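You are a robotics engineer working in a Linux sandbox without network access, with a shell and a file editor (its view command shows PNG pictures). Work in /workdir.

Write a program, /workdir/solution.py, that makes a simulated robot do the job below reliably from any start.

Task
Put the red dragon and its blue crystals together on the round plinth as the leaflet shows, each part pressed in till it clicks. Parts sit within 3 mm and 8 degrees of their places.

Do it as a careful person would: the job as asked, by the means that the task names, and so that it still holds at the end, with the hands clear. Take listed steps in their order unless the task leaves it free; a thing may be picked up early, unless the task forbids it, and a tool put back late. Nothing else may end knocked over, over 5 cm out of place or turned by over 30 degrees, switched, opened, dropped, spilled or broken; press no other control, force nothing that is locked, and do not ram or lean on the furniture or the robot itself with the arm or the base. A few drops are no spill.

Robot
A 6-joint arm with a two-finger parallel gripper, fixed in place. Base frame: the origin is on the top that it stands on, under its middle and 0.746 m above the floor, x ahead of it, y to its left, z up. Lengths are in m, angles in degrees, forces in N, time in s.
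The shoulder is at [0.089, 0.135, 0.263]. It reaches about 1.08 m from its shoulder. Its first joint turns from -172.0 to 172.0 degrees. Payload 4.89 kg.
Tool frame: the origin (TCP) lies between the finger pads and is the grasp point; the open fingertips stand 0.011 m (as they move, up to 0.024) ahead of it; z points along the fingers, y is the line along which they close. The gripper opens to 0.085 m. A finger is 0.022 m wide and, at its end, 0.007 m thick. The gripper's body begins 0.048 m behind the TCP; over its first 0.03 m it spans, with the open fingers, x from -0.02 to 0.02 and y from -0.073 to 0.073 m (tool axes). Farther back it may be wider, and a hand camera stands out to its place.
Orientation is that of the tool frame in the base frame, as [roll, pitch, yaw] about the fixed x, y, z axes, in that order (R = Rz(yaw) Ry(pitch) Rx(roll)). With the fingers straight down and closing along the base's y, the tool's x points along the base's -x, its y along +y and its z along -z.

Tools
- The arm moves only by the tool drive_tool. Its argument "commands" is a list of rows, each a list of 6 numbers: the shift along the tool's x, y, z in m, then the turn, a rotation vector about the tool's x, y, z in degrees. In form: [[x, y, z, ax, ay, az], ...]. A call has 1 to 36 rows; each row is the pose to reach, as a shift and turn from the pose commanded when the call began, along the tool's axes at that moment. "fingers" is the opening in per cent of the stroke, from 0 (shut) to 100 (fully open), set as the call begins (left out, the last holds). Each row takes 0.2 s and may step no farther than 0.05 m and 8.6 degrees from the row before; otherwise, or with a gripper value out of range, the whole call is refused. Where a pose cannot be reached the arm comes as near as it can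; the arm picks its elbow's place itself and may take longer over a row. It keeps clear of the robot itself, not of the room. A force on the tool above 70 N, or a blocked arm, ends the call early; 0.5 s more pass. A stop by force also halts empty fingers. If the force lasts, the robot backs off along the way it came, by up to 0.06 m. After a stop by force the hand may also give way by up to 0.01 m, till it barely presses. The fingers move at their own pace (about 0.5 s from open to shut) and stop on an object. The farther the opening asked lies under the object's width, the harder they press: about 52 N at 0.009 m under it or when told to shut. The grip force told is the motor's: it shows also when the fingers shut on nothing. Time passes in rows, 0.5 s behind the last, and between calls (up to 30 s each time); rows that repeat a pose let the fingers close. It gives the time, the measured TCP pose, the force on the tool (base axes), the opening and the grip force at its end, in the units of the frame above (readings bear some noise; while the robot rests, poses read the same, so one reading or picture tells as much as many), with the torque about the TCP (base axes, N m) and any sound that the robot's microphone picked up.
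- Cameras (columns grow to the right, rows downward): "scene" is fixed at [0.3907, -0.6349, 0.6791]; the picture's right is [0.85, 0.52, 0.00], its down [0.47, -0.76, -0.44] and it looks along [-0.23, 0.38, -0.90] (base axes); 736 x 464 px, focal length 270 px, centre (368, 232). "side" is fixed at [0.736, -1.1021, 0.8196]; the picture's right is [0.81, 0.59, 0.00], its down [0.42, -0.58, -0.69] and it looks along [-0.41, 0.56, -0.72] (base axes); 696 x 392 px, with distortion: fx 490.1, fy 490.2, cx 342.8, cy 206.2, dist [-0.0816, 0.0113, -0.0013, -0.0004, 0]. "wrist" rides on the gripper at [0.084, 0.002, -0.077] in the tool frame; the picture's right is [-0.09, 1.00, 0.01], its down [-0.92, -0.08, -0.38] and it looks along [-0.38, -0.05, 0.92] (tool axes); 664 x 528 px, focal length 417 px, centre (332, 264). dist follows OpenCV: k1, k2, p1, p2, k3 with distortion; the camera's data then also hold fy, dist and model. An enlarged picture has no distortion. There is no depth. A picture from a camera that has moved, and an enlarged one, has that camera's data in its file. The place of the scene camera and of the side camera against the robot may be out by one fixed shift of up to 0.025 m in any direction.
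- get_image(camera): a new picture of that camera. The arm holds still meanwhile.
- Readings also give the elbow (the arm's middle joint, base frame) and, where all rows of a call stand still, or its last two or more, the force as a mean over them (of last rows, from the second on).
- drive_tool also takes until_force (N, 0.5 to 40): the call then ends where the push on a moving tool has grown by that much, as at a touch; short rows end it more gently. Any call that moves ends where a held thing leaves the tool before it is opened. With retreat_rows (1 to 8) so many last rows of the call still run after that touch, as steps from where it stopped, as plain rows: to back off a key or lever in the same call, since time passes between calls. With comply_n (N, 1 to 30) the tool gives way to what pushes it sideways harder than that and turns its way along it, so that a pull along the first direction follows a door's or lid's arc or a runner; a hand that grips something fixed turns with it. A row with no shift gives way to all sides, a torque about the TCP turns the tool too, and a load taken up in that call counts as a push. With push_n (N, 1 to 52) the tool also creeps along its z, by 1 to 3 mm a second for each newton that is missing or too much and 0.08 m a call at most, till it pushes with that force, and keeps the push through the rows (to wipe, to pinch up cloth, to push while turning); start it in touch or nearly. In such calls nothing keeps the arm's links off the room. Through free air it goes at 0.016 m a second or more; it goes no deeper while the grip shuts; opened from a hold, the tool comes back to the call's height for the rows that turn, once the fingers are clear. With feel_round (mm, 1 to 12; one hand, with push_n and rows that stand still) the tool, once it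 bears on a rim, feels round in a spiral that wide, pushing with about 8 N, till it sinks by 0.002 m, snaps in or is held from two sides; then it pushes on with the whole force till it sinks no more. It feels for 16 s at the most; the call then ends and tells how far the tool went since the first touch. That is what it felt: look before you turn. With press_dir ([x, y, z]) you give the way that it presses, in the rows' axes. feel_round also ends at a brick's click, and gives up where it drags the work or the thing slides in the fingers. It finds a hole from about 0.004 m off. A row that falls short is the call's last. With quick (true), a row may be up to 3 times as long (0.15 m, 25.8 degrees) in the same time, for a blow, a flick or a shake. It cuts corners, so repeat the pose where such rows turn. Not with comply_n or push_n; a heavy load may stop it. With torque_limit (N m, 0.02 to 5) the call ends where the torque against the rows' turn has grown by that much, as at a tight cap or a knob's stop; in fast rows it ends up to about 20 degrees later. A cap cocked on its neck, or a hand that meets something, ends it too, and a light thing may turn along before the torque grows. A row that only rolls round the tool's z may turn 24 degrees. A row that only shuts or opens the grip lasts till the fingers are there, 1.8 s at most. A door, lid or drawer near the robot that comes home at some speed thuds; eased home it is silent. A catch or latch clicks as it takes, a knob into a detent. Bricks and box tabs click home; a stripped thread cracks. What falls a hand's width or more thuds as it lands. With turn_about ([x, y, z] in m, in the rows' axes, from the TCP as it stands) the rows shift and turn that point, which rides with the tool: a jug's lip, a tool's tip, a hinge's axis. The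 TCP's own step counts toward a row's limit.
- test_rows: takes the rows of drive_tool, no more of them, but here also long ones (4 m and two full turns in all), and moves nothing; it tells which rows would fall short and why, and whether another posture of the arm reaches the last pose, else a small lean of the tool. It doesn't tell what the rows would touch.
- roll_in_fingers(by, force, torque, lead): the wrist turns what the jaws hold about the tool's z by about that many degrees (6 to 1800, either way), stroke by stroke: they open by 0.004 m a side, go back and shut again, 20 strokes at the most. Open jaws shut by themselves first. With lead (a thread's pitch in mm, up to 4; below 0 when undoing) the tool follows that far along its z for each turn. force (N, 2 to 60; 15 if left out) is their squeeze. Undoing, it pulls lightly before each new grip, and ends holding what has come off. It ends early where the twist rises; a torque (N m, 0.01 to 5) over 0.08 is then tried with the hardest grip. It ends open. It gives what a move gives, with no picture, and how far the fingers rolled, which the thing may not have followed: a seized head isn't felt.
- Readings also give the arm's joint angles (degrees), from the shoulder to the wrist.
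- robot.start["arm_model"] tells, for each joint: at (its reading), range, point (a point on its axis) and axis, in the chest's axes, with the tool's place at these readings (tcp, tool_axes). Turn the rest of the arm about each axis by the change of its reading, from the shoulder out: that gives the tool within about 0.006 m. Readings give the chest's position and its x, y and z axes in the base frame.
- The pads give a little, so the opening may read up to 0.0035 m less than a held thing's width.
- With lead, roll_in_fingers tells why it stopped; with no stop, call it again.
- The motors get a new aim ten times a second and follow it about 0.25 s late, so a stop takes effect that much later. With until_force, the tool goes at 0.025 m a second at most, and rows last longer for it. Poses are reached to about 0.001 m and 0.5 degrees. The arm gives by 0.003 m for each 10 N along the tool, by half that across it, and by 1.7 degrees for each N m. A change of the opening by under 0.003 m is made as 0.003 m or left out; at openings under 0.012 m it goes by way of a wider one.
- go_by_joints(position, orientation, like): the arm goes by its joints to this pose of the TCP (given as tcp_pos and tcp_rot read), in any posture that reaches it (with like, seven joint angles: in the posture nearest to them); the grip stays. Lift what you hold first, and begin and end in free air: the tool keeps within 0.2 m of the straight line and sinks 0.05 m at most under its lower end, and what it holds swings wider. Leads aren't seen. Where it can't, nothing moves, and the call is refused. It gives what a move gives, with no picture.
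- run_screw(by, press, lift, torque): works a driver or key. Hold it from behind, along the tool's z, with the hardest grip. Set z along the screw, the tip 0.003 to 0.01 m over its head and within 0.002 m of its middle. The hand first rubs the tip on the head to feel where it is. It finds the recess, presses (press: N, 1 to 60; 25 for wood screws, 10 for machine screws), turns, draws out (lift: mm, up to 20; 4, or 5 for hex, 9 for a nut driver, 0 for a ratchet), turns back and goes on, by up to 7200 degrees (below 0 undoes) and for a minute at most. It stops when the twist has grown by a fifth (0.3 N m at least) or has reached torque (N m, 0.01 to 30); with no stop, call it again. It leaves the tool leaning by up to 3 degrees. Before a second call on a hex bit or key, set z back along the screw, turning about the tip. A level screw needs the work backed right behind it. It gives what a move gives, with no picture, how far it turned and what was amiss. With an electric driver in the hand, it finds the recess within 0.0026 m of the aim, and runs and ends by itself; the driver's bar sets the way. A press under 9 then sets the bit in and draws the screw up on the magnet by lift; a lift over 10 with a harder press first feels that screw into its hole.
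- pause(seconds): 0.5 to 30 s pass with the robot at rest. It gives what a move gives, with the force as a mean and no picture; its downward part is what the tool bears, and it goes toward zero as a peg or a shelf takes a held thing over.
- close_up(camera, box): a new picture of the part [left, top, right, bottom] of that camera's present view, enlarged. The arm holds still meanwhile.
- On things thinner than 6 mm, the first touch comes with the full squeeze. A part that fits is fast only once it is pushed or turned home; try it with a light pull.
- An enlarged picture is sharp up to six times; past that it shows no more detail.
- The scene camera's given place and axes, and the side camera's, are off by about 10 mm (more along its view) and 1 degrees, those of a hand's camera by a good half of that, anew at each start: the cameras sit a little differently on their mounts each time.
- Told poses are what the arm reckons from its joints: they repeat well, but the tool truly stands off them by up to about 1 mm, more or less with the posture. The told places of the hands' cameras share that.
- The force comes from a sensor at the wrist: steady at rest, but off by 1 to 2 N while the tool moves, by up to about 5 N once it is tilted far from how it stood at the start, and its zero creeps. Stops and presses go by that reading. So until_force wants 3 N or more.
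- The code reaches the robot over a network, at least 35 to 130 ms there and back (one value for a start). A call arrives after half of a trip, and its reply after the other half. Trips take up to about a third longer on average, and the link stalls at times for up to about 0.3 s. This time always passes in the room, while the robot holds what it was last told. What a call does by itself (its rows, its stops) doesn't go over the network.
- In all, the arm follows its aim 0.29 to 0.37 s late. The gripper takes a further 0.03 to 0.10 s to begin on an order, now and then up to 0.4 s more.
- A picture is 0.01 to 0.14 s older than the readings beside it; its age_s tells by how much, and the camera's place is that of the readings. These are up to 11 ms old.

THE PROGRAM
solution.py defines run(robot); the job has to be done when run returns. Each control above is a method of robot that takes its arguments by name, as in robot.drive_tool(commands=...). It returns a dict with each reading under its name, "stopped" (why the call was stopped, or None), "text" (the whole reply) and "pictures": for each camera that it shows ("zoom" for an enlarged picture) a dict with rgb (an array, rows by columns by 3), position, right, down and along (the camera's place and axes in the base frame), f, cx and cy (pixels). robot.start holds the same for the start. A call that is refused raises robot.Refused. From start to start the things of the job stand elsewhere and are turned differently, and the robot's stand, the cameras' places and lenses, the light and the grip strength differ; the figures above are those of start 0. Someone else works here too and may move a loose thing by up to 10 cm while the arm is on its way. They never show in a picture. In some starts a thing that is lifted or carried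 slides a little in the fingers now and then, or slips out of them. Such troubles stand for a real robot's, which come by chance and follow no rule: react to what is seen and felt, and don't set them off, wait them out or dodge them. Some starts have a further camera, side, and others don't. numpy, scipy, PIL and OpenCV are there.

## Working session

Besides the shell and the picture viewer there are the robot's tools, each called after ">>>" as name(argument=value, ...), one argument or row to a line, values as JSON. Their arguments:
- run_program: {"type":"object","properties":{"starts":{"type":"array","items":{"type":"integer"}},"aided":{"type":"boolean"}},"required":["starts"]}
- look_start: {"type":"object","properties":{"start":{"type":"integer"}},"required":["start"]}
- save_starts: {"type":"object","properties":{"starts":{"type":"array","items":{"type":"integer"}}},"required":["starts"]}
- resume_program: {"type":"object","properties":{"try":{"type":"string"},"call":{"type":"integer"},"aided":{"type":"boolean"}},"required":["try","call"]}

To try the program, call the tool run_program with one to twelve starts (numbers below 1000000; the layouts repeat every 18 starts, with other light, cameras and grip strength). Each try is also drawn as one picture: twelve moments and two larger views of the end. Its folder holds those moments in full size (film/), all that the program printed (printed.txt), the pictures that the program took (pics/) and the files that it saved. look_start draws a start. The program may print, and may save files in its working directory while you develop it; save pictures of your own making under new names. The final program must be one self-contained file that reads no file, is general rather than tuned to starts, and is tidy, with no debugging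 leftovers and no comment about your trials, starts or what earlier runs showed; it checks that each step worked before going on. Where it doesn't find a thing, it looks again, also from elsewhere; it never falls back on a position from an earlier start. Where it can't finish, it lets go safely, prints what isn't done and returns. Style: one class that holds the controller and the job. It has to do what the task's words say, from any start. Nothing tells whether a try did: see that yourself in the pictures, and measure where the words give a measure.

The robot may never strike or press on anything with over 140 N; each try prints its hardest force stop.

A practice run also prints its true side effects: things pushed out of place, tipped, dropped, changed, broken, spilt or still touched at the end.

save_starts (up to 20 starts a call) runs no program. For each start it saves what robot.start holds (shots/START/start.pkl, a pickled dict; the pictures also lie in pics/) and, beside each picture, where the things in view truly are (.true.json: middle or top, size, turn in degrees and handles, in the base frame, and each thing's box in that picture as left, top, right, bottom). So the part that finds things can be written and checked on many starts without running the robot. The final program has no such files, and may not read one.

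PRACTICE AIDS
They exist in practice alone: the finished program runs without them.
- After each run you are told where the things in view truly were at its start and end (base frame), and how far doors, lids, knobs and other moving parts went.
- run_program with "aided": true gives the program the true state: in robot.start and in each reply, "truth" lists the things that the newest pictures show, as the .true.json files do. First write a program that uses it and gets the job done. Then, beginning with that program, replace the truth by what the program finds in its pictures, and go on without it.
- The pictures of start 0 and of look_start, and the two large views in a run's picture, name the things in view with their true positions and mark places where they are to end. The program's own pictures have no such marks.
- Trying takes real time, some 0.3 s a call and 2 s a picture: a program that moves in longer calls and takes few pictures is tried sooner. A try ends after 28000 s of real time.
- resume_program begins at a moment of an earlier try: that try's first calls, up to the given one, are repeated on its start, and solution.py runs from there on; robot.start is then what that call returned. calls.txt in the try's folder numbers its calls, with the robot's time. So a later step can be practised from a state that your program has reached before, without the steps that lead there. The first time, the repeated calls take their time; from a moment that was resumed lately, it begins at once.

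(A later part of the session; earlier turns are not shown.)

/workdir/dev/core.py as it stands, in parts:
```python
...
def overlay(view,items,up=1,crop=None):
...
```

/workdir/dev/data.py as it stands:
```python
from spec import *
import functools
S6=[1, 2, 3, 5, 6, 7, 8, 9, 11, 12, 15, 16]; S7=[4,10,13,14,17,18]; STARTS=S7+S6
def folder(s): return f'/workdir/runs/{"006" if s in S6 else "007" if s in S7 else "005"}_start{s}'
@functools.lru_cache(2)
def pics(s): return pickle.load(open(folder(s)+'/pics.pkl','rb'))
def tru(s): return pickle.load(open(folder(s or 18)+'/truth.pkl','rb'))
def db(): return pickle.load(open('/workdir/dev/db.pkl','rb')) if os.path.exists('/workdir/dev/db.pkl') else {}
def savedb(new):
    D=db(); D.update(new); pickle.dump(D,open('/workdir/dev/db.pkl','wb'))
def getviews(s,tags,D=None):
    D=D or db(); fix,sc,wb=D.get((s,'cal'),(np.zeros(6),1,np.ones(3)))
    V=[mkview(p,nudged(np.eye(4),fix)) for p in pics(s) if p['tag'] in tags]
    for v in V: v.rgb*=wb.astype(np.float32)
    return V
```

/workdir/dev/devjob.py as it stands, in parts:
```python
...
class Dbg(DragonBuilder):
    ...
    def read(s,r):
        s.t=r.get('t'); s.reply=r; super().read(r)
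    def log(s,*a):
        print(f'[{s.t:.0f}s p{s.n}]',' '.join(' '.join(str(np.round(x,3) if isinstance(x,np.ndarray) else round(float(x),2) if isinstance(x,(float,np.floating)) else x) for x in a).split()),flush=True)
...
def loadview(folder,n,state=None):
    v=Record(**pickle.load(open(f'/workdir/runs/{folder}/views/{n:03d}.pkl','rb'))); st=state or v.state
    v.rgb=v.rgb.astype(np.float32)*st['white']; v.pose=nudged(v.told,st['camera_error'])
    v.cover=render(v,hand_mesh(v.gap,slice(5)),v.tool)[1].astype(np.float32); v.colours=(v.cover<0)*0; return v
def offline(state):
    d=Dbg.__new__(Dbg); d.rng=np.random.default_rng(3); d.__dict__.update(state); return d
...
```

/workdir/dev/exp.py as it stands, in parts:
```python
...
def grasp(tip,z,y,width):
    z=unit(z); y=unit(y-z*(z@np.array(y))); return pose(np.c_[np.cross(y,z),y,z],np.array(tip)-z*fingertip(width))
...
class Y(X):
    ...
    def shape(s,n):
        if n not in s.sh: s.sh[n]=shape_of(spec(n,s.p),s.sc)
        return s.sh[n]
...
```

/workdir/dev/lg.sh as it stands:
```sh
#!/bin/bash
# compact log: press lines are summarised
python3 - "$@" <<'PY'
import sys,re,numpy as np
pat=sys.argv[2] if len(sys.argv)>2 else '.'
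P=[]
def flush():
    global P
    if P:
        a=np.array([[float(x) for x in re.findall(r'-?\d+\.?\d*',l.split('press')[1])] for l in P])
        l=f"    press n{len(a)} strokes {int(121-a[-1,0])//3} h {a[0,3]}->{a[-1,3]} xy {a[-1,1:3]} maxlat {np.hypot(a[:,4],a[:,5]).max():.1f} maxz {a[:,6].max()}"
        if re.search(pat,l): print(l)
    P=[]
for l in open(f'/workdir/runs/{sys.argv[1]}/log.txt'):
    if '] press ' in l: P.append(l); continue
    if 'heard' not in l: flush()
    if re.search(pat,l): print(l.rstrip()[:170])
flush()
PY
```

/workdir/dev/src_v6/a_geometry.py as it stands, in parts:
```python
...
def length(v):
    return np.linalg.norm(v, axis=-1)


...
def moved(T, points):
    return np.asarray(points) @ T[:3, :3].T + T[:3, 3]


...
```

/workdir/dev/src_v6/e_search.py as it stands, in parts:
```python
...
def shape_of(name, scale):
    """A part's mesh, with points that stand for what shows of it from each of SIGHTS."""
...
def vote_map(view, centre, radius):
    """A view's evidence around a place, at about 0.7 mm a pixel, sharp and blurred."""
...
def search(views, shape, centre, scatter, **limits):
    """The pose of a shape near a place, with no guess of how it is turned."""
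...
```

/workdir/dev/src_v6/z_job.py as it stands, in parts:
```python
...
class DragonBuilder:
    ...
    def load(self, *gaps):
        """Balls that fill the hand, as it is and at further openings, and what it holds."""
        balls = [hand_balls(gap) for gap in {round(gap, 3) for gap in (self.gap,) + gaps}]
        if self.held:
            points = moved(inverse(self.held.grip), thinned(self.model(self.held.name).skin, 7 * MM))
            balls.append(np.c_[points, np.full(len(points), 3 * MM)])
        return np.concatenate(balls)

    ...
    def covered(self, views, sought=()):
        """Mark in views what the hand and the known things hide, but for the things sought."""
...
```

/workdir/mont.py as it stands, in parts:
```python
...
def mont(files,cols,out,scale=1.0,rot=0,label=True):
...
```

View /workdir/v/b.png

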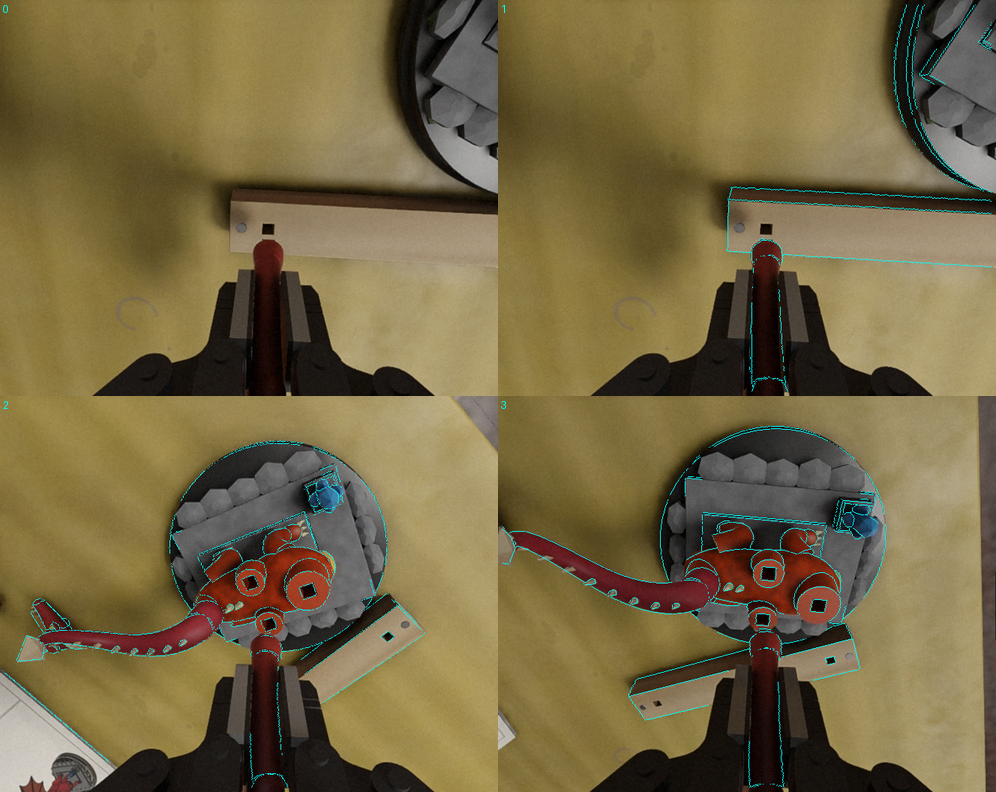

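View /workdir/v/a.png

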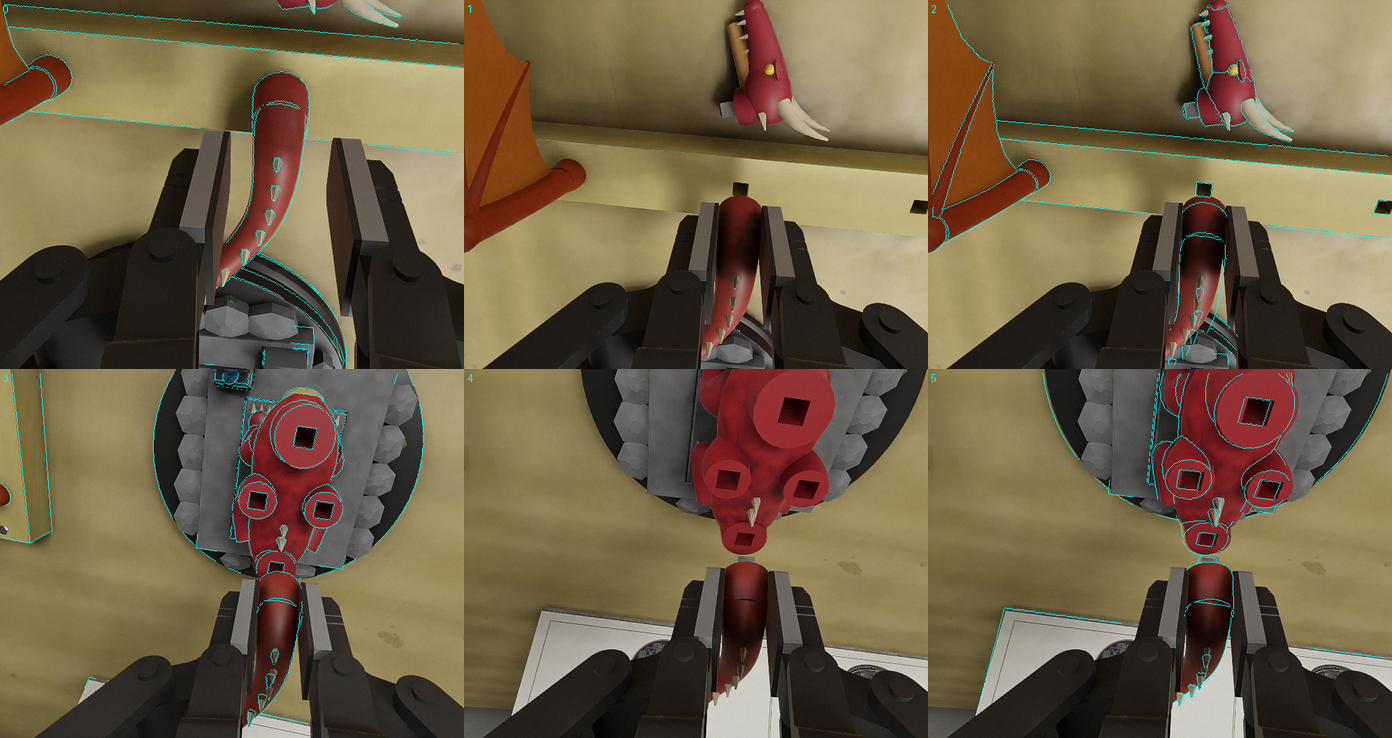

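```bash
cd /workdir && cat src/d_edges.py src/e_search.py
```

```text
# ---------------------------------------------------------------- fitting a mesh's edges to pictures

def redness(rgb):
    return np.log((rgb[..., 0] + 10.0) / (rgb[..., 1] + 10.0))


def blueness(rgb):
    return np.log((rgb[..., 2] + 10.0) / (rgb[..., 0] + 10.0))


def sample(image, pixels):
    pixels = np.asarray(pixels, np.float32)
    return cv2.remap(image, pixels[..., 0], pixels[..., 1], cv2.INTER_LINEAR, borderMode=cv2.BORDER_REPLICATE)


def visible_edges(view, mesh, T, most=700):
    """Points on the edges that the mesh shows in a view, with the outward normal in the picture."""
    shown, near = render(view, mesh, T)
    patch = np.where(shown < 0, -1, mesh.patches[shown])
    inner, outer = [], []
    for step in np.eye(2, dtype=int):
        jump = abs(np.roll(near, -step, (0, 1)) - near)
        jump -= np.roll(jump, step, (0, 1)) + np.roll(jump, -step, (0, 1))
        differs = (patch != np.roll(patch, -step, (0, 1))) | (jump > 4 * MM * near * near)
        at = np.argwhere(differs[6:-6, 6:-6]) + 6
        mine = (near[tuple(at.T)] >= near[tuple((at + step).T)])[:, None]
        inner.append(np.where(mine, at, at + step))
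        outer.append(np.where(mine, at + step, at))
    inner, outer = np.concatenate(inner), np.concatenate(outer)
    chosen = np.random.default_rng(0).permutation(len(inner))[:2 * most]
    inner, outer = inner[chosen], outer[chosen]
    within, beyond, depth = patch[tuple(inner.T)], patch[tuple(outer.T)], 1 / near[tuple(inner.T)]
    window = np.argwhere(np.ones((7, 7))) - 3
    window = window[length(window) < 3.7]
    around = tuple((inner[:, None] + window).transpose(2, 0, 1))
    farther = near[around] < (1 / depth + near[tuple(outer.T)])[:, None] / 2
    inside = (patch[around] == within[:, None]) & ~(farther & (within == beyond)[:, None])
    outside = (patch[around] == beyond[:, None]) & ~inside
    normal = (outside * 1.0 - inside) @ window
    ground = np.where(np.isin(view.colours[tuple(outer.T)], (RED, SKIN)), RED, NOTHING)
    colour = np.c_[mesh.colours[within], np.where(beyond < 0, ground, mesh.colours[beyond])]
    keep = (length(normal) > 42) & ((unit(normal) * (outer - inner)).sum(1) > 0.7) & (colour != VAGUE).all(1)
    keep &= ~(view.cover[around] * (depth[:, None] - 2 * MM) > 1).any(1)
    points = view.pose[:3, 3] + rays(view, (inner + outer)[:, ::-1] / 2) * depth[:, None]
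    faces = np.c_[shown[tuple(inner.T)], shown[tuple(outer.T)]]
    return Record(points=moved(np.linalg.inv(T), points)[keep], normals=unit(normal)[keep, ::-1], colours=colour[keep],
                  faces=faces[keep], pixel=np.median(np.r_[depth, 0.3]) / view.f)


def match_edges(view, edges, pixels, reach):
    """Where the picture has each edge, searched along its normal, and how sure that is (0 to 1)."""
    half = int(reach) + 5
    steps = np.arange(-half, half + 1)
    line = pixels[:, None] + edges.normals[:, None] * steps[:, None]
    along = (edges.normals[:, ::-1] * [1, -1])[:, None]
    profile = sum(sample(view.rgb, line + along * k) for k in (-1.5, 0, 1.5)) / 3
    slope = length(ndimage.gaussian_filter1d(profile, 1.0, 1, order=1))

    def fall(feature):
        return -5 * ndimage.gaussian_filter1d(feature, 2.0, 1, order=1)

    score = slope / (slope + 5)
    for colour, feature in ((RED, redness(profile) / 0.2), (BLUE, blueness(profile) / 0.3),
                            (HOLE, -np.log(profile.sum(2) + 20) / 0.1)):
        side = (edges.colours == colour) @ [1, -1]
        if colour == RED:
            side = side * ~np.isin(edges.colours, (SKIN, HOLE)).any(1)
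        score *= np.where(side[:, None] == 0, 1, np.clip(fall(feature) * side[:, None], 0.03, 1))
    peak = (slope >= np.roll(slope, 1, 1)) & (slope > np.roll(slope, -1, 1)) & (abs(steps) <= reach + 1)
    best = (score * peak / (1 + (steps / reach) ** 2)).argmax(1).clip(1, 2 * half - 1)
    row = np.arange(len(best))
    a, b, c = (slope[row, best + k] for k in (-1, 0, 1))
    offset = steps[best] + np.clip(0.5 * (c - a) / np.maximum(2 * b - a - c, 1e-6), -1, 1)
    return pixels + edges.normals * offset[:, None], np.clip((score * peak)[row, best] * 2.2 - 0.3, 0, 1)


def fit_edges(views, mesh, placed, doubt, reaches):
    """Refine the unknowns x of placed(x, k), the mesh's transform into the axes of view k.

    doubt holds each unknown's standard deviation about zero, reaches the search widths in mm.
    Returns x, its covariance and, for each view, the share of edges that are where they should be."""
    x, prior = np.zeros(len(doubt)), np.diag(1.0 / np.square(doubt))
    for stage, reach in enumerate(reaches):
        if stage % 2 == 0:
            edges = [visible_edges(view, mesh, view.pose @ placed(x, k)) for k, view in enumerate(views)]
        terms = []
        for k, (view, edge) in enumerate(zip(views, edges)):
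            if len(edge.points) < 20:
                continue
            pixels = np.array([to_pixels(view, moved(placed(x + d, k), edge.points))
                               for d in np.eye(len(x) + 1, len(x), -1) * 1e-3])
            width = max(2.5, reach * MM / edge.pixel)
            found, sure = match_edges(view, edge, pixels[0], width)
            terms.append((((pixels[1:] - pixels[0]) * edge.normals).sum(2).T / 1e-3,
                          ((found - pixels[0]) * edge.normals).sum(1), sure, np.full(len(sure), width),
                          np.full(len(sure), max(1.0, 0.3 * MM / edge.pixel))))
        if not terms:
            return x, np.diag(np.square(doubt)), 0.0
        slopes, misses, sure, width, close = map(np.concatenate, zip(*terms))
        step = np.zeros(len(x))
        for softness in (0.6, 0.4, 0.25, 0.25):
            weight = 0.1 * sure / (1 + ((misses - slopes @ step) / (softness * width)) ** 2) / close ** 2
            normal = slopes.T @ (slopes * weight[:, None]) + prior
            step = np.linalg.solve(normal, slopes.T @ (weight * misses) - prior @ x)
        x = x + step
    return x, np.linalg.inv(normal), np.mean((sure > 0.15) & (abs(misses - slopes @ step) < close))


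def refine(views, shape, T, reaches=(3, 2, 1.2, 0.8, 0.5), doubt=(10, 10, 10, 20, 20, 20)):
    """The pose near T at which a shape's edges fit the views best."""
    cameras = [inverse(view.pose) for view in views]
    x, covariance, share = fit_edges(
        views, shape.mesh,
        lambda x, k: shift(np.r_[x[6 + 2 * k:][:2], 0] * MM) @ cameras[k] @ nudged(T, x, shape.middle),
        np.r_[doubt, np.repeat([view.doubt for view in views], 2)], reaches)
    return Record(pose=nudged(T, x, shape.middle), share=share, doubt=np.sqrt(covariance.diagonal()[:6]))
# ---------------------------------------------------------------- finding a part by its colours

SIGHTS = directions(240)


def soft(x):
    return np.clip(0.5 + 0.5 * x, 0, 1)


def evidence(view):
    """For each colour of the models, how much each pixel speaks for or against it."""
    rgb = cv2.GaussianBlur(view.rgb, (0, 0), 0.7)
    warm, yellow = redness(rgb), np.log((rgb[..., 1] + 10) / (rgb[..., 2] + 10))
    red, tint = warm - 0.25 * yellow, np.hypot(warm, yellow)
    red = soft((red - np.clip(np.percentile(red[::4, ::4], 40), 0.15, 0.4) - 0.3) / 0.1)
    warm = soft((warm - np.clip(np.median(warm[::4, ::4]), 0.1, 0.45) - 0.2) / 0.08)
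    blue = soft((blueness(rgb) - 0.35) / 0.12)
    pale = soft((0.7 * np.clip(np.median(tint[::4, ::4]), 0.3, 0.6) - tint) / 0.08)
    pale *= soft((rgb[..., 1] - 60) / 20) * (1 - blue)
    votes = np.zeros((VAGUE + 1,) + red.shape, np.float32)
    votes[RED], votes[BLUE], votes[SKIN] = 2 * red - 1, 2 * blue - 1, warm - 0.5
    votes[GREY] = votes[IVORY] = 0.4 * pale - 0.2 - 0.8 * (red + blue)
    votes[YELLOW] = 0.2 - 0.8 * red - 0.5 * pale
    return votes


@cache
def shape_of(name, scale):
    """A part's mesh, with points that stand for what shows of it from each of SIGHTS."""
    mesh = mesh_of(SOLIDS[name], scale)
    middle = (mesh.points.min(0) + mesh.points.max(0)) / 2
    radius = length(mesh.points - middle).max()
    points, colours, areas = [], [], []
    for sight in SIGHTS:
        right = unit(np.cross(sight, UP))
        view = Record(pose=pose(np.c_[right, np.cross(sight, right), sight], middle - 0.3 * sight),
                      f=31 * 0.3 / radius, centre=np.array([32, 32]), rgb=np.empty((65, 65)))
        shown, near = render(view, mesh, np.eye(4))
        at = np.argwhere(shown >= 0)
        areas.append(len(at) * (radius / 31) ** 2)
        at = at[np.sort(np.arange(160) * 0.618034 % 1 * len(at)).astype(int)]
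        points.append(view.pose[:3, 3] + rays(view, at[:, ::-1]) / near[tuple(at.T)][:, None])
        colours.append(mesh.colours[mesh.patches[shown[tuple(at.T)]]])
    points, colours = np.array(points), np.array(colours)
    heart = points[np.isin(colours, (RED, BLUE, SKIN))].mean(0)
    return Record(mesh=mesh, middle=middle, radius=radius, heart=heart, points=(points - heart).astype(np.float32),
                  colours=colours, areas=np.array(areas))


def vote_map(view, centre, radius):
    """A view's evidence around a place, at about 0.7 mm a pixel, sharp and blurred."""
    seen = moved(inverse(view.pose), centre)
    votes = evidence(view)
    votes *= np.where(view.cover > 0, np.where(votes > 0, 0, view.cover * seen[2] < 1), 1)
    gain = min(1.0, max(seen[2], 0.05) / view.f / (0.7 * MM))
    sharp = np.pad([cv2.resize(v, None, fx=gain, fy=gain, interpolation=cv2.INTER_AREA) for v in votes],
                   ((0, 0), (1, 1), (1, 1)))
    blur = 0.08 * radius * view.f * gain / max(seen[2], 0.05)
    blurred = np.pad([cv2.GaussianBlur(v[1:-1, 1:-1], (0, 0), blur) for v in sharp], ((0, 0), (1, 1), (1, 1)))
    return Record(pose=view.pose, f=view.f * gain, centre=(view.centre + 0.5) * gain + 0.5, depth=seen[2],
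                  votes=(blurred, sharp))


def vote(maps, shape, axes, hearts, sharp=True):
    """For many poses, the area that agrees with the pictures less the area that doesn't, in mm^2."""
    total = 0
    for view in maps:
        turned = (view.pose[:3, :3].T @ axes).astype(np.float32)
        seen = moved(inverse(view.pose), hearts).astype(np.float32)
        sight = (np.einsum("nij,ni->nj", turned, seen) @ SIGHTS.T).argmax(1)
        pixels = to_pixels(view, shape.points[sight] @ turned.transpose(0, 2, 1) + seen[:, None])
        votes = view.votes[sharp]
        u, v = (np.clip(pixels[..., k] + 0.5, 0, votes.shape[2 - k] - 1).astype(int) for k in (0, 1))
        total = total + votes[shape.colours[sight], v, u].mean(1) * shape.areas[sight] * (view.depth / seen[:, 2]) ** 2
    return total / len(maps) / MM ** 2


def guesses(maps, shape, centre, scatter, turns=None, freedom=(1, 1, 1), count=10):
    """The best distinct poses of a shape around a place, found by random climbs from many turns."""
    rng = np.random.default_rng(1)
    turns = Rotation.random(1200, rng) if turns is None else turns
    hearts = centre + rng.normal(size=(len(turns), 3)) * scatter
    for keep, rounds, stride, sharp in ((1200, 7, 1.0, False), (300, 25, 0.6, False), (80, 50, 0.25, True)):
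        score = vote(maps, shape, turns.as_matrix(), hearts, sharp)
        best = np.argsort(-score)[:keep]
        turns, hearts, score = turns[best], hearts[best], score[best]
        for _ in range(rounds):
            step = rng.normal(size=(2, len(score), 3)) * rng.random((2, len(score), 1)) * stride
            tried = Rotation.from_rotvec(step[0] * freedom * 0.3) * turns, hearts + step[1] * 0.15 * shape.radius
            new = vote(maps, shape, tried[0].as_matrix(), tried[1], sharp)
            new[length(tried[1] - centre) > 3 * scatter + 0.4 * shape.radius] = -np.inf
            better = (new > score)[:, None]
            turns = Rotation.from_quat(np.where(better, tried[0].as_quat(), turns.as_quat()))
            hearts, score = np.where(better, tried[1], hearts), np.maximum(new, score)
    found = []
    for k in np.argsort(-score):
        T = pose(turns[k].as_matrix(), hearts[k]) @ shift(-shape.heart)
        if len(found) < count and all(apart(T, other.pose)[1] > 20 for other in found):
            found.append(Record(pose=T, score=score[k]))
    return found


def search(views, shape, centre, scatter, **limits):
    """The pose of a shape near a place, with no guess of how it is turned."""
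    maps = [vote_map(view, centre, shape.radius) for view in views]
    best = None
    for guess in guesses(maps, shape, centre, scatter, **limits):
        fit = refine(views, shape, guess.pose, np.geomspace(0.1 * shape.radius / MM, 0.5, 8))
        if best is None or fit.share > best.share:
            best = fit
        if best.share > 0.8:
            break
    return best
```

```bash
cd /workdir/dev && cat > t34.py <<'EOF'
from devjob import *
import re
rows=[]
for f in sorted(glob.glob('/workdir/runs/*/log.txt')):
    run=f.split('/')[-2]
    if int(run[:3])<int(sys.argv[2]): continue
    L=open(f).read().split('\n')
    for i,l in enumerate(L):
        if '] gripped' in l and 'in hand' in L[i+1]:
            n=int(re.search(r' p(\d+)\]',L[i+1])[1]); st=pickle.load(open(f'/workdir/runs/{run}/views/{n:03d}.pkl','rb'))['state']
            h=st['held']
            if not h or sys.argv[1] not in h.name or not h.grasp.final: continue
            out=[]
            for m in L[i+1:]:
                if 'plinth check' in m or '] locate' in m or 'SETBACK' in m: break
                if 'in hand' in m:
                    x=[float(v) for v in re.findall(r'-?\d+\.?\d*',m.split('in hand')[1])]; out.append('%.2f/t%d'%(x[0],length(np.array(x[4:7]))))
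                if '] press' in m:
                    x=[float(v) for v in re.findall(r'-?\d+\.?\d*',m.split('press')[1])]; s='s%d'%((121-x[0])//3)
                    if out[-1][0]=='s': out[-1]=s
                    else: out.append(s)
            cam=moved(h.grip,st['camera'][:3,3])
            rows.append(f'{h.name} cam {(cam/MM).round()} {run} p{n} '+' '.join(out))
print('\n'.join(sorted(rows)))
EOF
python3 t34.py wing 37; python3 t34.py tail 36
```

```text
left wing cam [ -3.  -3. 155.] 043_start94 p33 0.92/t0 0.91/t0 s7 0.91/t0
left wing cam [ 55.   1. 151.] 037_start62 p101 0.93/t0
left wing cam [ 55.   1. 152.] 037_start62 p96 0.93/t1
left wing cam [ 56.   5. 143.] 037_start57 p105 0.62/t2 0.84/t4 0.82/t0 0.84/t0 s40 0.82/t1 0.83/t2 s40 0.78/t0 0.82/t0 s40 0.84/t0 0.89/t0 s40 0.88/t1 0.83/t0 s40 0.74/t0 0.78/t0 s40
left wing cam [ 56.   9. 142.] 043_start75 p157 0.80/t1 0.90/t0 s0
left wing cam [ 56.  -2. 143.] 043_start95 p81 0.90/t1 0.90/t0 s0
left wing cam [ 58.   6. 143.] 043_start92 p85 0.93/t1 0.94/t0 s0
left wing cam [ 59.  -3. 144.] 043_start90 p83 0.85/t0 0.88/t0 s0
left wing cam [ 60.   2. 138.] 037_start56 p98 0.82/t0 0.82/t0 s0
left wing cam [ 60.   7. 142.] 041_start88 p85 0.91/t0 0.82/t0 s0
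left wing cam [ 60.  -3. 142.] 037_start64 p92 0.93/t0 0.90/t0 s0
left wing cam [ 61.   1. 145.] 043_start101 p127 0.88/t1 0.94/t0 s0
left wing cam [ 61.   2. 140.] 043_start104 p96 0.91/t1 0.88/t0 s0
left wing cam [ 61.   3. 145.] 043_start103 p156 0.90/t1 0.95/t0 s0
left wing cam [ 62.   3. 142.] 037_start68 p140 0.69/t7 0.77/t2 s4 0.76/t1
left wing cam [ 62.   4. 142.] 037_start68 p166 0.86/t0 0.89/t0 s0
left wing cam [ 62.   6. 147.] 041_start85 p178 0.90/t1 0.90/t0 s0
left wing cam [ 62.   8. 149.] 037_start67 p93 0.86/t0 0.91/t0 s0
left wing cam [ 63.   4. 145.] 041_start84 p112 0.94/t0 0.96/t0 s0
left wing cam [ 63.   4. 146.] 041_start72 p142 0.95/t1 0.90/t0 s0
left wing cam [ 63.   7. 139.] 041_start77 p107 0.89/t0 0.93/t0 s0
left wing cam [ 63.   7. 147.] 041_start81 p79 0.91/t1 0.94/t0 s0
left wing cam [ 63.   8. 140.] 037_start55 p83 0.72/t1 0.91/t1 s2
left wing cam [ 63.   8. 145.] 043_start91 p89 0.80/t1 0.79/t0 s0
left wing cam [ 63.  -0. 146.] 041_start89 p95 0.95/t0 0.94/t0 s0
left wing cam [ 66.   4. 142.] 043_start100 p101 0.89/t1 0.86/t0 s0
left wing cam [ 86.   8. 131.] 041_start78 p81 0.96/t1 0.95/t0 s0
left wing cam [-103.    4.  110.] 037_start69 p97 0.79/t1 0.67/t1 s0
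left wing cam [-103.    5.  111.] 041_start87 p88 0.70/t0 0.80/t0 s2
left wing cam [-48.  -0. 147.] 037_start62 p113 0.74/t1 0.69/t0 s0
left wing cam [-73.  -3. 126.] 037_start57 p136 0.73/t0 0.72/t0 s0
left wing cam [-73.  -4. 123.] 041_start79 p86 0.76/t0 0.69/t0 s0
left wing cam [-75.   3. 124.] 043_start97 p86 0.78/t0 0.77/t1 s0
left wing cam [-75.   4. 123.] 037_start65 p146 0.77/t1 0.80/t0 s0
left wing cam [-98.  -2.  99.] 037_start58 p29 0.86/t1 0.82/t2 s5 0.85/t0
left wing cam [103.  -3. 102.] 043_start94 p103 0.90/t0 0.89/t0 s5
left wing cam [106.   3.  99.] 037_start58 p97 0.92/t0 0.88/t2 s0
left wing cam [109.   2. 103.] 043_start80 p110 0.90/t1 0.92/t0 s0
right wing cam [ 48.  -4. 145.] 043_start90 p75 0.80/t1 0.79/t0 s0
right wing cam [ 51.  -3. 146.] 037_start54 p68 0.93/t1 0.78/t0 s0
right wing cam [ 52.   5. 144.] 041_start84 p104 0.81/t1 0.75/t0 s0
right wing cam [ 52.   7. 142.] 041_start88 p77 0.56/t2 0.77/t1 s0
right wing cam [ 53.   2. 140.] 043_start104 p88 0.57/t0 0.56/t1 s0
right wing cam [ 53.   5. 145.] 041_start72 p132 0.77/t0 0.77/t6 0.76/t0 0.75/t0 s0
right wing cam [ 53.   5. 147.] 041_start81 p71 0.62/t3 0.80/t0 s3
right wing cam [ 54.   3. 140.] 037_start68 p132 0.77/t1 0.73/t0 s0
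right wing cam [ 72.   9. 125.] 043_start75 p149 0.60/t0 0.72/t0 s0
right wing cam [ 74.   4. 126.] 037_start57 p97 0.71/t0 0.71/t0 s0
right wing cam [ 75.   6. 125.] 043_start92 p77 0.54/t0 0.52/t0 s0
right wing cam [ 75.  -3. 122.] 037_start65 p138 0.73/t0 0.75/t0 s0
right wing cam [ 76.   9. 130.] 041_start78 p73 0.59/t1 0.71/t0 s0
right wing cam [ 77.   3. 121.] 037_start56 p90 0.72/t1 0.73/t1 s0
right wing cam [ 77.   3. 128.] 043_start103 p148 0.69/t1 0.61/t1 s1
right wing cam [ 78.  -0. 125.] 043_start101 p119 0.65/t1 0.66/t1 s0
right wing cam [ 79.   5. 129.] 041_start85 p170 0.58/t0 0.59/t1 s0
right wing cam [ 79.   8. 121.] 037_start55 p75 0.87/t1 0.86/t0 s0
right wing cam [ 79.   8. 131.] 037_start67 p85 0.69/t1 0.71/t0 s0
right wing cam [ 81.   7. 126.] 043_start91 p73 0.69/t23 0.56/t0 s40 0.61/t2 0.54/t1 s40 0.49/t3 0.57/t1 s40 0.59/t0 0.65/t0 s40 0.80/t30 0.60/t0 s0
right wing cam [ 94.  -2. 103.] 043_start95 p73 0.83/t1 0.87/t0 s0
right wing cam [ 97.  -3. 101.] 037_start64 p84 0.89/t1 0.90/t0 s0
right wing cam [-54.  -4. 141.] 041_start79 p78 0.94/t1 0.93/t0 s0
right wing cam [-58.   3. 142.] 043_start97 p78 0.81/t0 0.90/t0 s0
right wing cam [-58.   3. 143.] 037_start69 p89 0.93/t0 0.85/t0 s0
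right wing cam [-58.   5. 147.] 041_start87 p80 0.91/t0 0.85/t0 s0
right wing cam [101.   1. 103.] 041_start89 p87 0.83/t1 0.87/t2 s0
right wing cam [102.   4.  98.] 043_start100 p93 0.72/t0 0.83/t0 s0
right wing cam [109.   1.  79.] 037_start62 p88 0.73/t2 0.92/t0 s2
right wing cam [109.  -3.  74.] 043_start94 p95 0.80/t1 0.86/t1 s0
right wing cam [111.   2.  70.] 037_start58 p89 0.71/t0 0.79/t2 s0
right wing cam [113.   1.  74.] 043_start80 p95 0.94/t1 0.94/t0 s5
tail cam [  1. -81.  98.] 037_start56 p82 0.74/t1 0.83/t0 s0
tail cam [  2. -83. 101.] 043_start103 p140 0.72/t1 0.65/t0 s0
tail cam [  3.  81. 103.] 043_start97 p70 0.92/t0 0.90/t0 s2
tail cam [  5. -83. 103.] 041_start85 p142 0.83/t1
tail cam [  5. -86. 101.] 041_start72 p124 0.78/t1 0.78/t0 s0
tail cam [  6. -82.  98.] 041_start77 p67 0.70/t2 0.66/t2 s2
tail cam [  8. -77. 102.] 043_start75 p93 0.56/t7 0.52/t3 s30 0.60/t17 0.63/t0 s40 0.63/t0 0.64/t0 s40 0.60/t1
tail cam [ -3. -77. 104.] 043_start95 p65 0.79/t0 0.75/t0 s2
tail cam [ -4. -80. 104.] 037_start54 p60 0.70/t1 0.77/t1 s1
tail cam [ -5.  78. 101.] 041_start79 p70 0.90/t0 0.87/t0 s0
tail cam [ -5. -78. 101.] 043_start90 p67 0.73/t1 0.70/t2 s0
tail cam [-1. 83. 98.] 043_start104 p80 0.88/t0 0.88/t0 s0
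tail cam [-5. 75. 98.] 036_start14 p72 0.96/t0 0.88/t4 0.94/t0 0.93/t0 s0
```

```bash
cd /workdir && dev/lg.sh 043_start103 | sed -n '/checkpoint crystal/,/checkpoint body/p'; cat src/j_survey.py
```

```text
[152s p27] === checkpoint crystal call 88
[164s p30] locate crystal 0.93 [0. 0.47] up [ 0. -1. 0.02]
[164s p30] plan crystal 20.6 ['plinth', 'plinth'] () False
[178s p30] grasp 5 z [-0.3 0.81 -0.5 ] tilt 34.0
[178s p30] TRUE crystal cluster [ 0.045 -0.373 0.008] -> [ 0.024 -0.448 0.008] 116.0 89
[178s p31] pregrasp 0.01 [-0. -0. -0.]
[178s p31] SETBACK the crystal isn't where it was
[193s p34] locate crystal 0.19 [ 0.066 160.425] up [-0.33 -0.42 -0.85]
[212s p38] try crystal 0.87 [ 0.028 -0.452 0.012] 58 0.02 0.03
[222s p40] locate crystal 0.93 [0. 0.298] up [-1. -0. 0.01]
[222s p40] plan crystal 11.08 ['table', 'plinth'] () False
[231s p40] grasp 3 z [ 0.5 0. -0.87] tilt 59.0
[231s p41] pregrasp 0.93 [-0.1 0. 0.3]
[236s p41] gripped 21.2 21.39 [-0.8 -1. 0.6]
[239s p42] in hand 0.91 [-0.1 -0.2 -0.2] [0.1 0.1 0.1] gap 21.2
[250s p42] carried to table 6.73 up [0. 0. 1.] tilt 30.0
[251s p43] in hand 0.92 [-0.1 0.3 -0.4] [ 0.1 0.2 -0.2] gap 21.2
    press n3 strokes 0 h -0.7->-0.7 xy [ 0.2 -0.2] maxlat 0.4 maxz 3.0
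[264s p43] TRUE crystal cluster [ 0.024 -0.448 0.008] -> [ 0.112 -0.699 0.022] -45.0 0
[264s p44] plinth check 0.88 doubted []
[272s p46] locate crystal 0.94 [0. 0.375] up [-0. -0. 1.]
[272s p46] plan crystal 2.92 ['plinth'] () False
[282s p46] grasp 1 z [ 0. 0. -1.] tilt 0.0
[282s p47] pregrasp 0.94 [-0.1 -0. -0.1]
[287s p47] gripped 21.5 21.39 [-0.3 0. 0.5]
[290s p48] in hand 0.91 [0.3 0.1 0.2] [ 0.2 0. -0.4] gap 21.5
[293s p48] stopped [0.2136, -0.5941, 0.1361] [-179.9, 0.0, 145.4] [0.1, -0.4, 0.6] [0.05, 0.02, 0.01] stopped in row 11: the held thing left the tool; the commanded pose 
[296s p48] SETBACK the crystal slipped out of the fingers
[299s p48] TRUE crystal cluster [ 0.112 -0.699 0.022] -> [ 0.239 -0.608 0.044] 76.0 0
[310s p52] try crystal 0.23 [ 0.239 -0.608 0.048] 42 0.02 0.07
[327s p56] try crystal 0.25 [ 0.241 -0.608 0.047] 52 0.02 0.07
[345s p60] try crystal 0.22 [ 0.24 -0.608 0.048] 50 0.02 0.07
[365s p64] try crystal 0.25 [ 0.24 -0.608 0.048] 51 0.02 0.07
[383s p68] try crystal 0.25 [ 0.24 -0.608 0.048] 53 0.02 0.07
[405s p72] try crystal 0.23 [ 0.24 -0.609 0.05 ] 41 0.02 0.07
[416s p74] SETBACK the crystal wasn't found
[435s p78] try crystal 0.21 [ 0.239 -0.607 0.047] 40 0.02 0.07
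[452s p82] try crystal 0.89 [ 0.24 -0.608 0.048] 52 0.02 0.07
[460s p84] locate crystal 0.94 [0. 0.141] up [0. 0. 1.]
[460s p84] plan crystal 3.98 ['plinth'] () False
[470s p84] grasp 3 z [-0. 0. -1.] tilt 0.0
[470s p85] pregrasp 0.92 [-0.2 0.1 -0.1]
[474s p85] gripped 21.5 21.39 [-0.6 0.3 0.9]
[478s p86] in hand 0.91 [-0.1 -0.3 0.1] [0.1 0.1 0. ] gap 21.5
[487s p86] carried to plinth 0.45 up [0. 0. 1.] tilt 0.0
[488s p87] in hand 0.94 [ 0.4 -0.4 -0.8] [-0. 0.2 0.2] gap 21.5
[488s p87] aim 0.98 [ 0.2 0.1 -0.1] 0.02
[504s p87] heard: snap [1.2, 1.5, 22.1]
    press n13 strokes 0 h 6.4->0.5 xy [-0.2  0.1] maxlat 2.8 maxz 23.5
[515s p87] TRUE crystal cluster [ 0.239 -0.608 0.044] -> [ 0.213 -0.545 0.044] -104.0 0
[519s p89] locate crystal 0.94 [0.001 0.183] up [-0. 0. 1.]
[519s p89] plinth after 0.8 [-0.1 0.4 -0. ]
[519s p89] SEATED crystal 1 [ 0.4 0.3 -0.5] [ 0.2 -0.1 -179.8]
[519s p89] === checkpoint body call 325
# ---------------------------------------------------------------- finding things in wide pictures

def view_of(picture):
    U, _, V = np.linalg.svd(np.stack([picture["right"], picture["down"], picture["along"]], 1))
    told, rgb = pose(U @ V, picture["position"]), picture["rgb"].astype(np.float32)
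    return Record(rgb=rgb, told=told, pose=told, f=picture["f"], centre=np.array([picture["cx"], picture["cy"]]) - 0.5,
                  cover=np.zeros(rgb.shape[:2], np.float32), colours=np.zeros(rgb.shape[:2], int), doubt=0.3)


def spot_plinth(view, centre, half):
    """The place that looks most like a colourless disc of the plinth's size on the warm-coloured top."""
    step = 4 * MM
    grid = level_grid(centre, half, step)
    pixels = project(view, grid)
    seen = within(view, pixels) & (sample(view.cover, pixels) == 0)
    warmth = np.where(seen, -cv2.blur(blueness(sample(view.rgb, pixels)), (3, 3)), np.nan)
    around = np.radians(np.arange(0, 360, 20))
    inner, rim, outer = (np.array([np.roll(warmth, np.round(k * radius / step).astype(int), (0, 1))
                                   for k in np.c_[np.cos(around), np.sin(around)]]) for radius in (0.05, 0.072, 0.102))
    contrast = np.nan_to_num(outer - np.maximum(rim, (inner + rim) / 2)).clip(-0.2, 0.4)
    score = cv2.blur(np.sort(contrast, 0)[2:12].mean(0), (5, 5))
    return Record(place=grid[np.unravel_index(score.argmax(), score.shape)], score=score.max())


def fit_standing(views, mesh, T, size, reaches, doubt):
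    """Refine place, heading and size (doubt in mm, degrees and per cent) of a thing that stands level."""
    cameras = [inverse(view.pose) for view in views]

    def placed(x, k):
        sized = np.diag([size * (1 + x[4] / 100)] * 3 + [1])
        return shift(np.r_[x[5 + 2 * k:][:2], 0] * MM) @ cameras[k] @ T @ level(x[:3] * MM, x[3]) @ sized

    x, _, share = fit_edges(views, mesh, placed, np.r_[doubt, np.repeat([view.doubt for view in views], 2)], reaches)
    return Record(pose=T @ level(x[:3] * MM, x[3]), size=size * (1 + x[4] / 100), share=share)


def best_of(fits):
    return max(fits, key=lambda fit: fit.share)


def fit_plinth(views, mesh, foot, sizes, size_doubt):
    """The plinth's pose and size, from a rough place."""
    doubt = (10, 10, 0.1, 15, size_doubt)
    fit = best_of(fit_standing(views[:2], mesh, level(foot, yaw), size, (12, 8, 5, 3), doubt)
                  for yaw in range(0, 360, 24) for size in sizes)
    fit = best_of(fit_standing(views[:2], mesh, fit.pose @ turn(UP * yaw), fit.size, (5, 3, 2, 1), doubt)
                  for yaw in range(0, 360, 90))
    return best_of(fit_standing(views, mesh, shift(UP * rise * MM) @ fit.pose, fit.size, (2, 1.5, 1, 0.6, 0.6),
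                                (5, 5, 1, 5, size_doubt)) for rise in (0, -2, 2))


def fit_leaflet(views, mesh, plinth):
    """The pose and size of the big pale card that leans back behind the plinth."""
    maps = []
    for view in views:
        rgb = cv2.blur(view.rgb, (3, 3))
        pale = soft((0.2 - np.hypot(redness(rgb), blueness(rgb) + 0.08)) / 0.05) * soft((rgb[..., 1] - 85) / 20)
        ink = cv2.morphologyEx(rgb[..., 1], cv2.MORPH_BLACKHAT, np.ones((21, 21))) > 0.5 * rgb[..., 1]
        paper = cv2.morphologyEx(pale, cv2.MORPH_CLOSE, np.ones((21, 21)))
        maps.append(np.pad((pale + paper - 1 + 2 * paper * ink) * (view.cover == 0), 1))
    across, up = (grid.ravel() for grid in np.meshgrid(np.linspace(-1.25, 1.25, 26), np.linspace(-0.25, 0.95, 13)))
    half, deep, high = mesh.points.max(0)
    points = np.c_[across * half, (2 * up - 1) * deep, np.maximum(up, 0) * high]
    weights = np.where((abs(across) < 1) & (up > 0), 1, -0.5 * (up < 0.4))

    def score(x):
        turns = Rotation.from_rotvec(x[:, 2:] * UP).as_matrix()
        places = points @ turns.transpose(0, 2, 1) + (x * [1, 1, 0] + plinth)[:, None]
        return sum(sample(votes.astype(np.float32), project(view, places) + 1) @ weights
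                   for view, votes in zip(views, maps))

    rng = np.random.default_rng(4)
    yaw, aside, behind = rng.uniform((-np.pi, -0.35, 0.15), (np.pi, 0.35, 0.6), (4000, 3)).T
    x = np.c_[aside * np.cos(yaw) - behind * np.sin(yaw), aside * np.sin(yaw) + behind * np.cos(yaw), yaw]
    for stride in (1, 0.7, 0.5, 0.3, 0.2, 0.1, 0):
        x = x[np.argsort(-score(x))[:20]]
        x = np.r_[x, np.repeat(x, 20, 0) + rng.normal(size=(400, 3)) * [0.04, 0.04, 0.15] * stride]
    return best_of(fit_standing(views, mesh, level(x[0] * [1, 1, 0] + plinth, np.degrees(x[0, 2])), size,
                                (25, 15, 10, 6, 4, 3), (20, 20, 2, 5, 5)) for size in (0.95, 1.05))


def blobs(views, centre, half, blue=False):
    """Lumps of space that are red (or blue) in all the views that show them, the largest first."""
    step = 6 * MM
    space = level_grid(centre, half, step) + UP * np.arange(0.5 * step, 0.15, step)[:, None, None, None]
    shape, space = space.shape[:3], space.reshape(-1, space.shape[2], 3).astype(np.float32)
    hits, seen = np.zeros((2,) + space.shape[:2], np.float32)
    for view in views:
        rgb = cv2.blur(view.rgb, (3, 3))
        tint = blueness(rgb) if blue else redness(rgb)
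        usual = cv2.morphologyEx(cv2.blur(tint, (5, 5)), cv2.MORPH_OPEN, np.ones((int(view.f / 4),) * 2))
        known = cv2.dilate(np.isin(view.colours, (RED, SKIN, BLUE, YELLOW, IVORY)).astype(np.float32), np.ones((3, 3)))
        mask = (tint > np.maximum(usual + 0.35, 0.3 if blue else 0.6)) & (known == 0)
        local = moved(inverse(view.pose).astype(np.float32), space)
        pixels = to_pixels(view, local)
        shown = within(view, pixels) & (sample(known, pixels) == 0) & (sample(view.cover, pixels) * local[..., 2] < 1)
        hits += shown * sample(cv2.dilate(mask.astype(np.float32), np.ones((5, 5))), pixels)
        seen += shown
    labels, count = ndimage.label(((hits > 1.7) & (hits > 0.78 * seen)).reshape(shape), np.ones((3, 3, 3)))
    at = labels.ravel() > 0
    space, labels = space.reshape(-1, 3)[at], labels.ravel()[at]
    lumps = [space[labels == k + 1].astype(float) for k in range(count)]
    return [Record(centre=lump.mean(0), top=lump[:, 2].max(), size=len(lump),
                   radius=np.percentile(length(lump - lump.mean(0)), 95))
            for lump in sorted(lumps, key=len, reverse=True) if len(lump) >= 12]
```

```bash
cd /workdir/dev && cat > t35.py <<'EOF'
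from devjob import *
vs=[loadview('043_start103',n) for n in (51,52)]; d=offline(vs[-1].state); d.covered(vs)
sh=shape_of('crystal',d.scale); c=np.array([0.239,-0.608,0.048])
f=search(vs,sh,c,0.008); print(f.share,f.pose)
ims=[]
for v in vs:
    m=vote_map(v,c,sh.radius)
    ims+= [overlay(v,[(sh.mesh,f.pose)]), cv2.resize(np.dstack([(m.votes[1][BLUE]*127+128).astype(np.uint8)]*3),v.rgb.shape[1::-1])]
mont(ims,2,'/workdir/v/a.png',0.6)
EOF
python3 t35.py
```

```text
0.229003359462486 [[-0.7436 -0.658   0.1184  0.2333]
 [-0.5903  0.563  -0.5785 -0.5827]
 [ 0.314  -0.5001 -0.807   0.0722]
 [ 0.      0.      0.      1.    ]]
```

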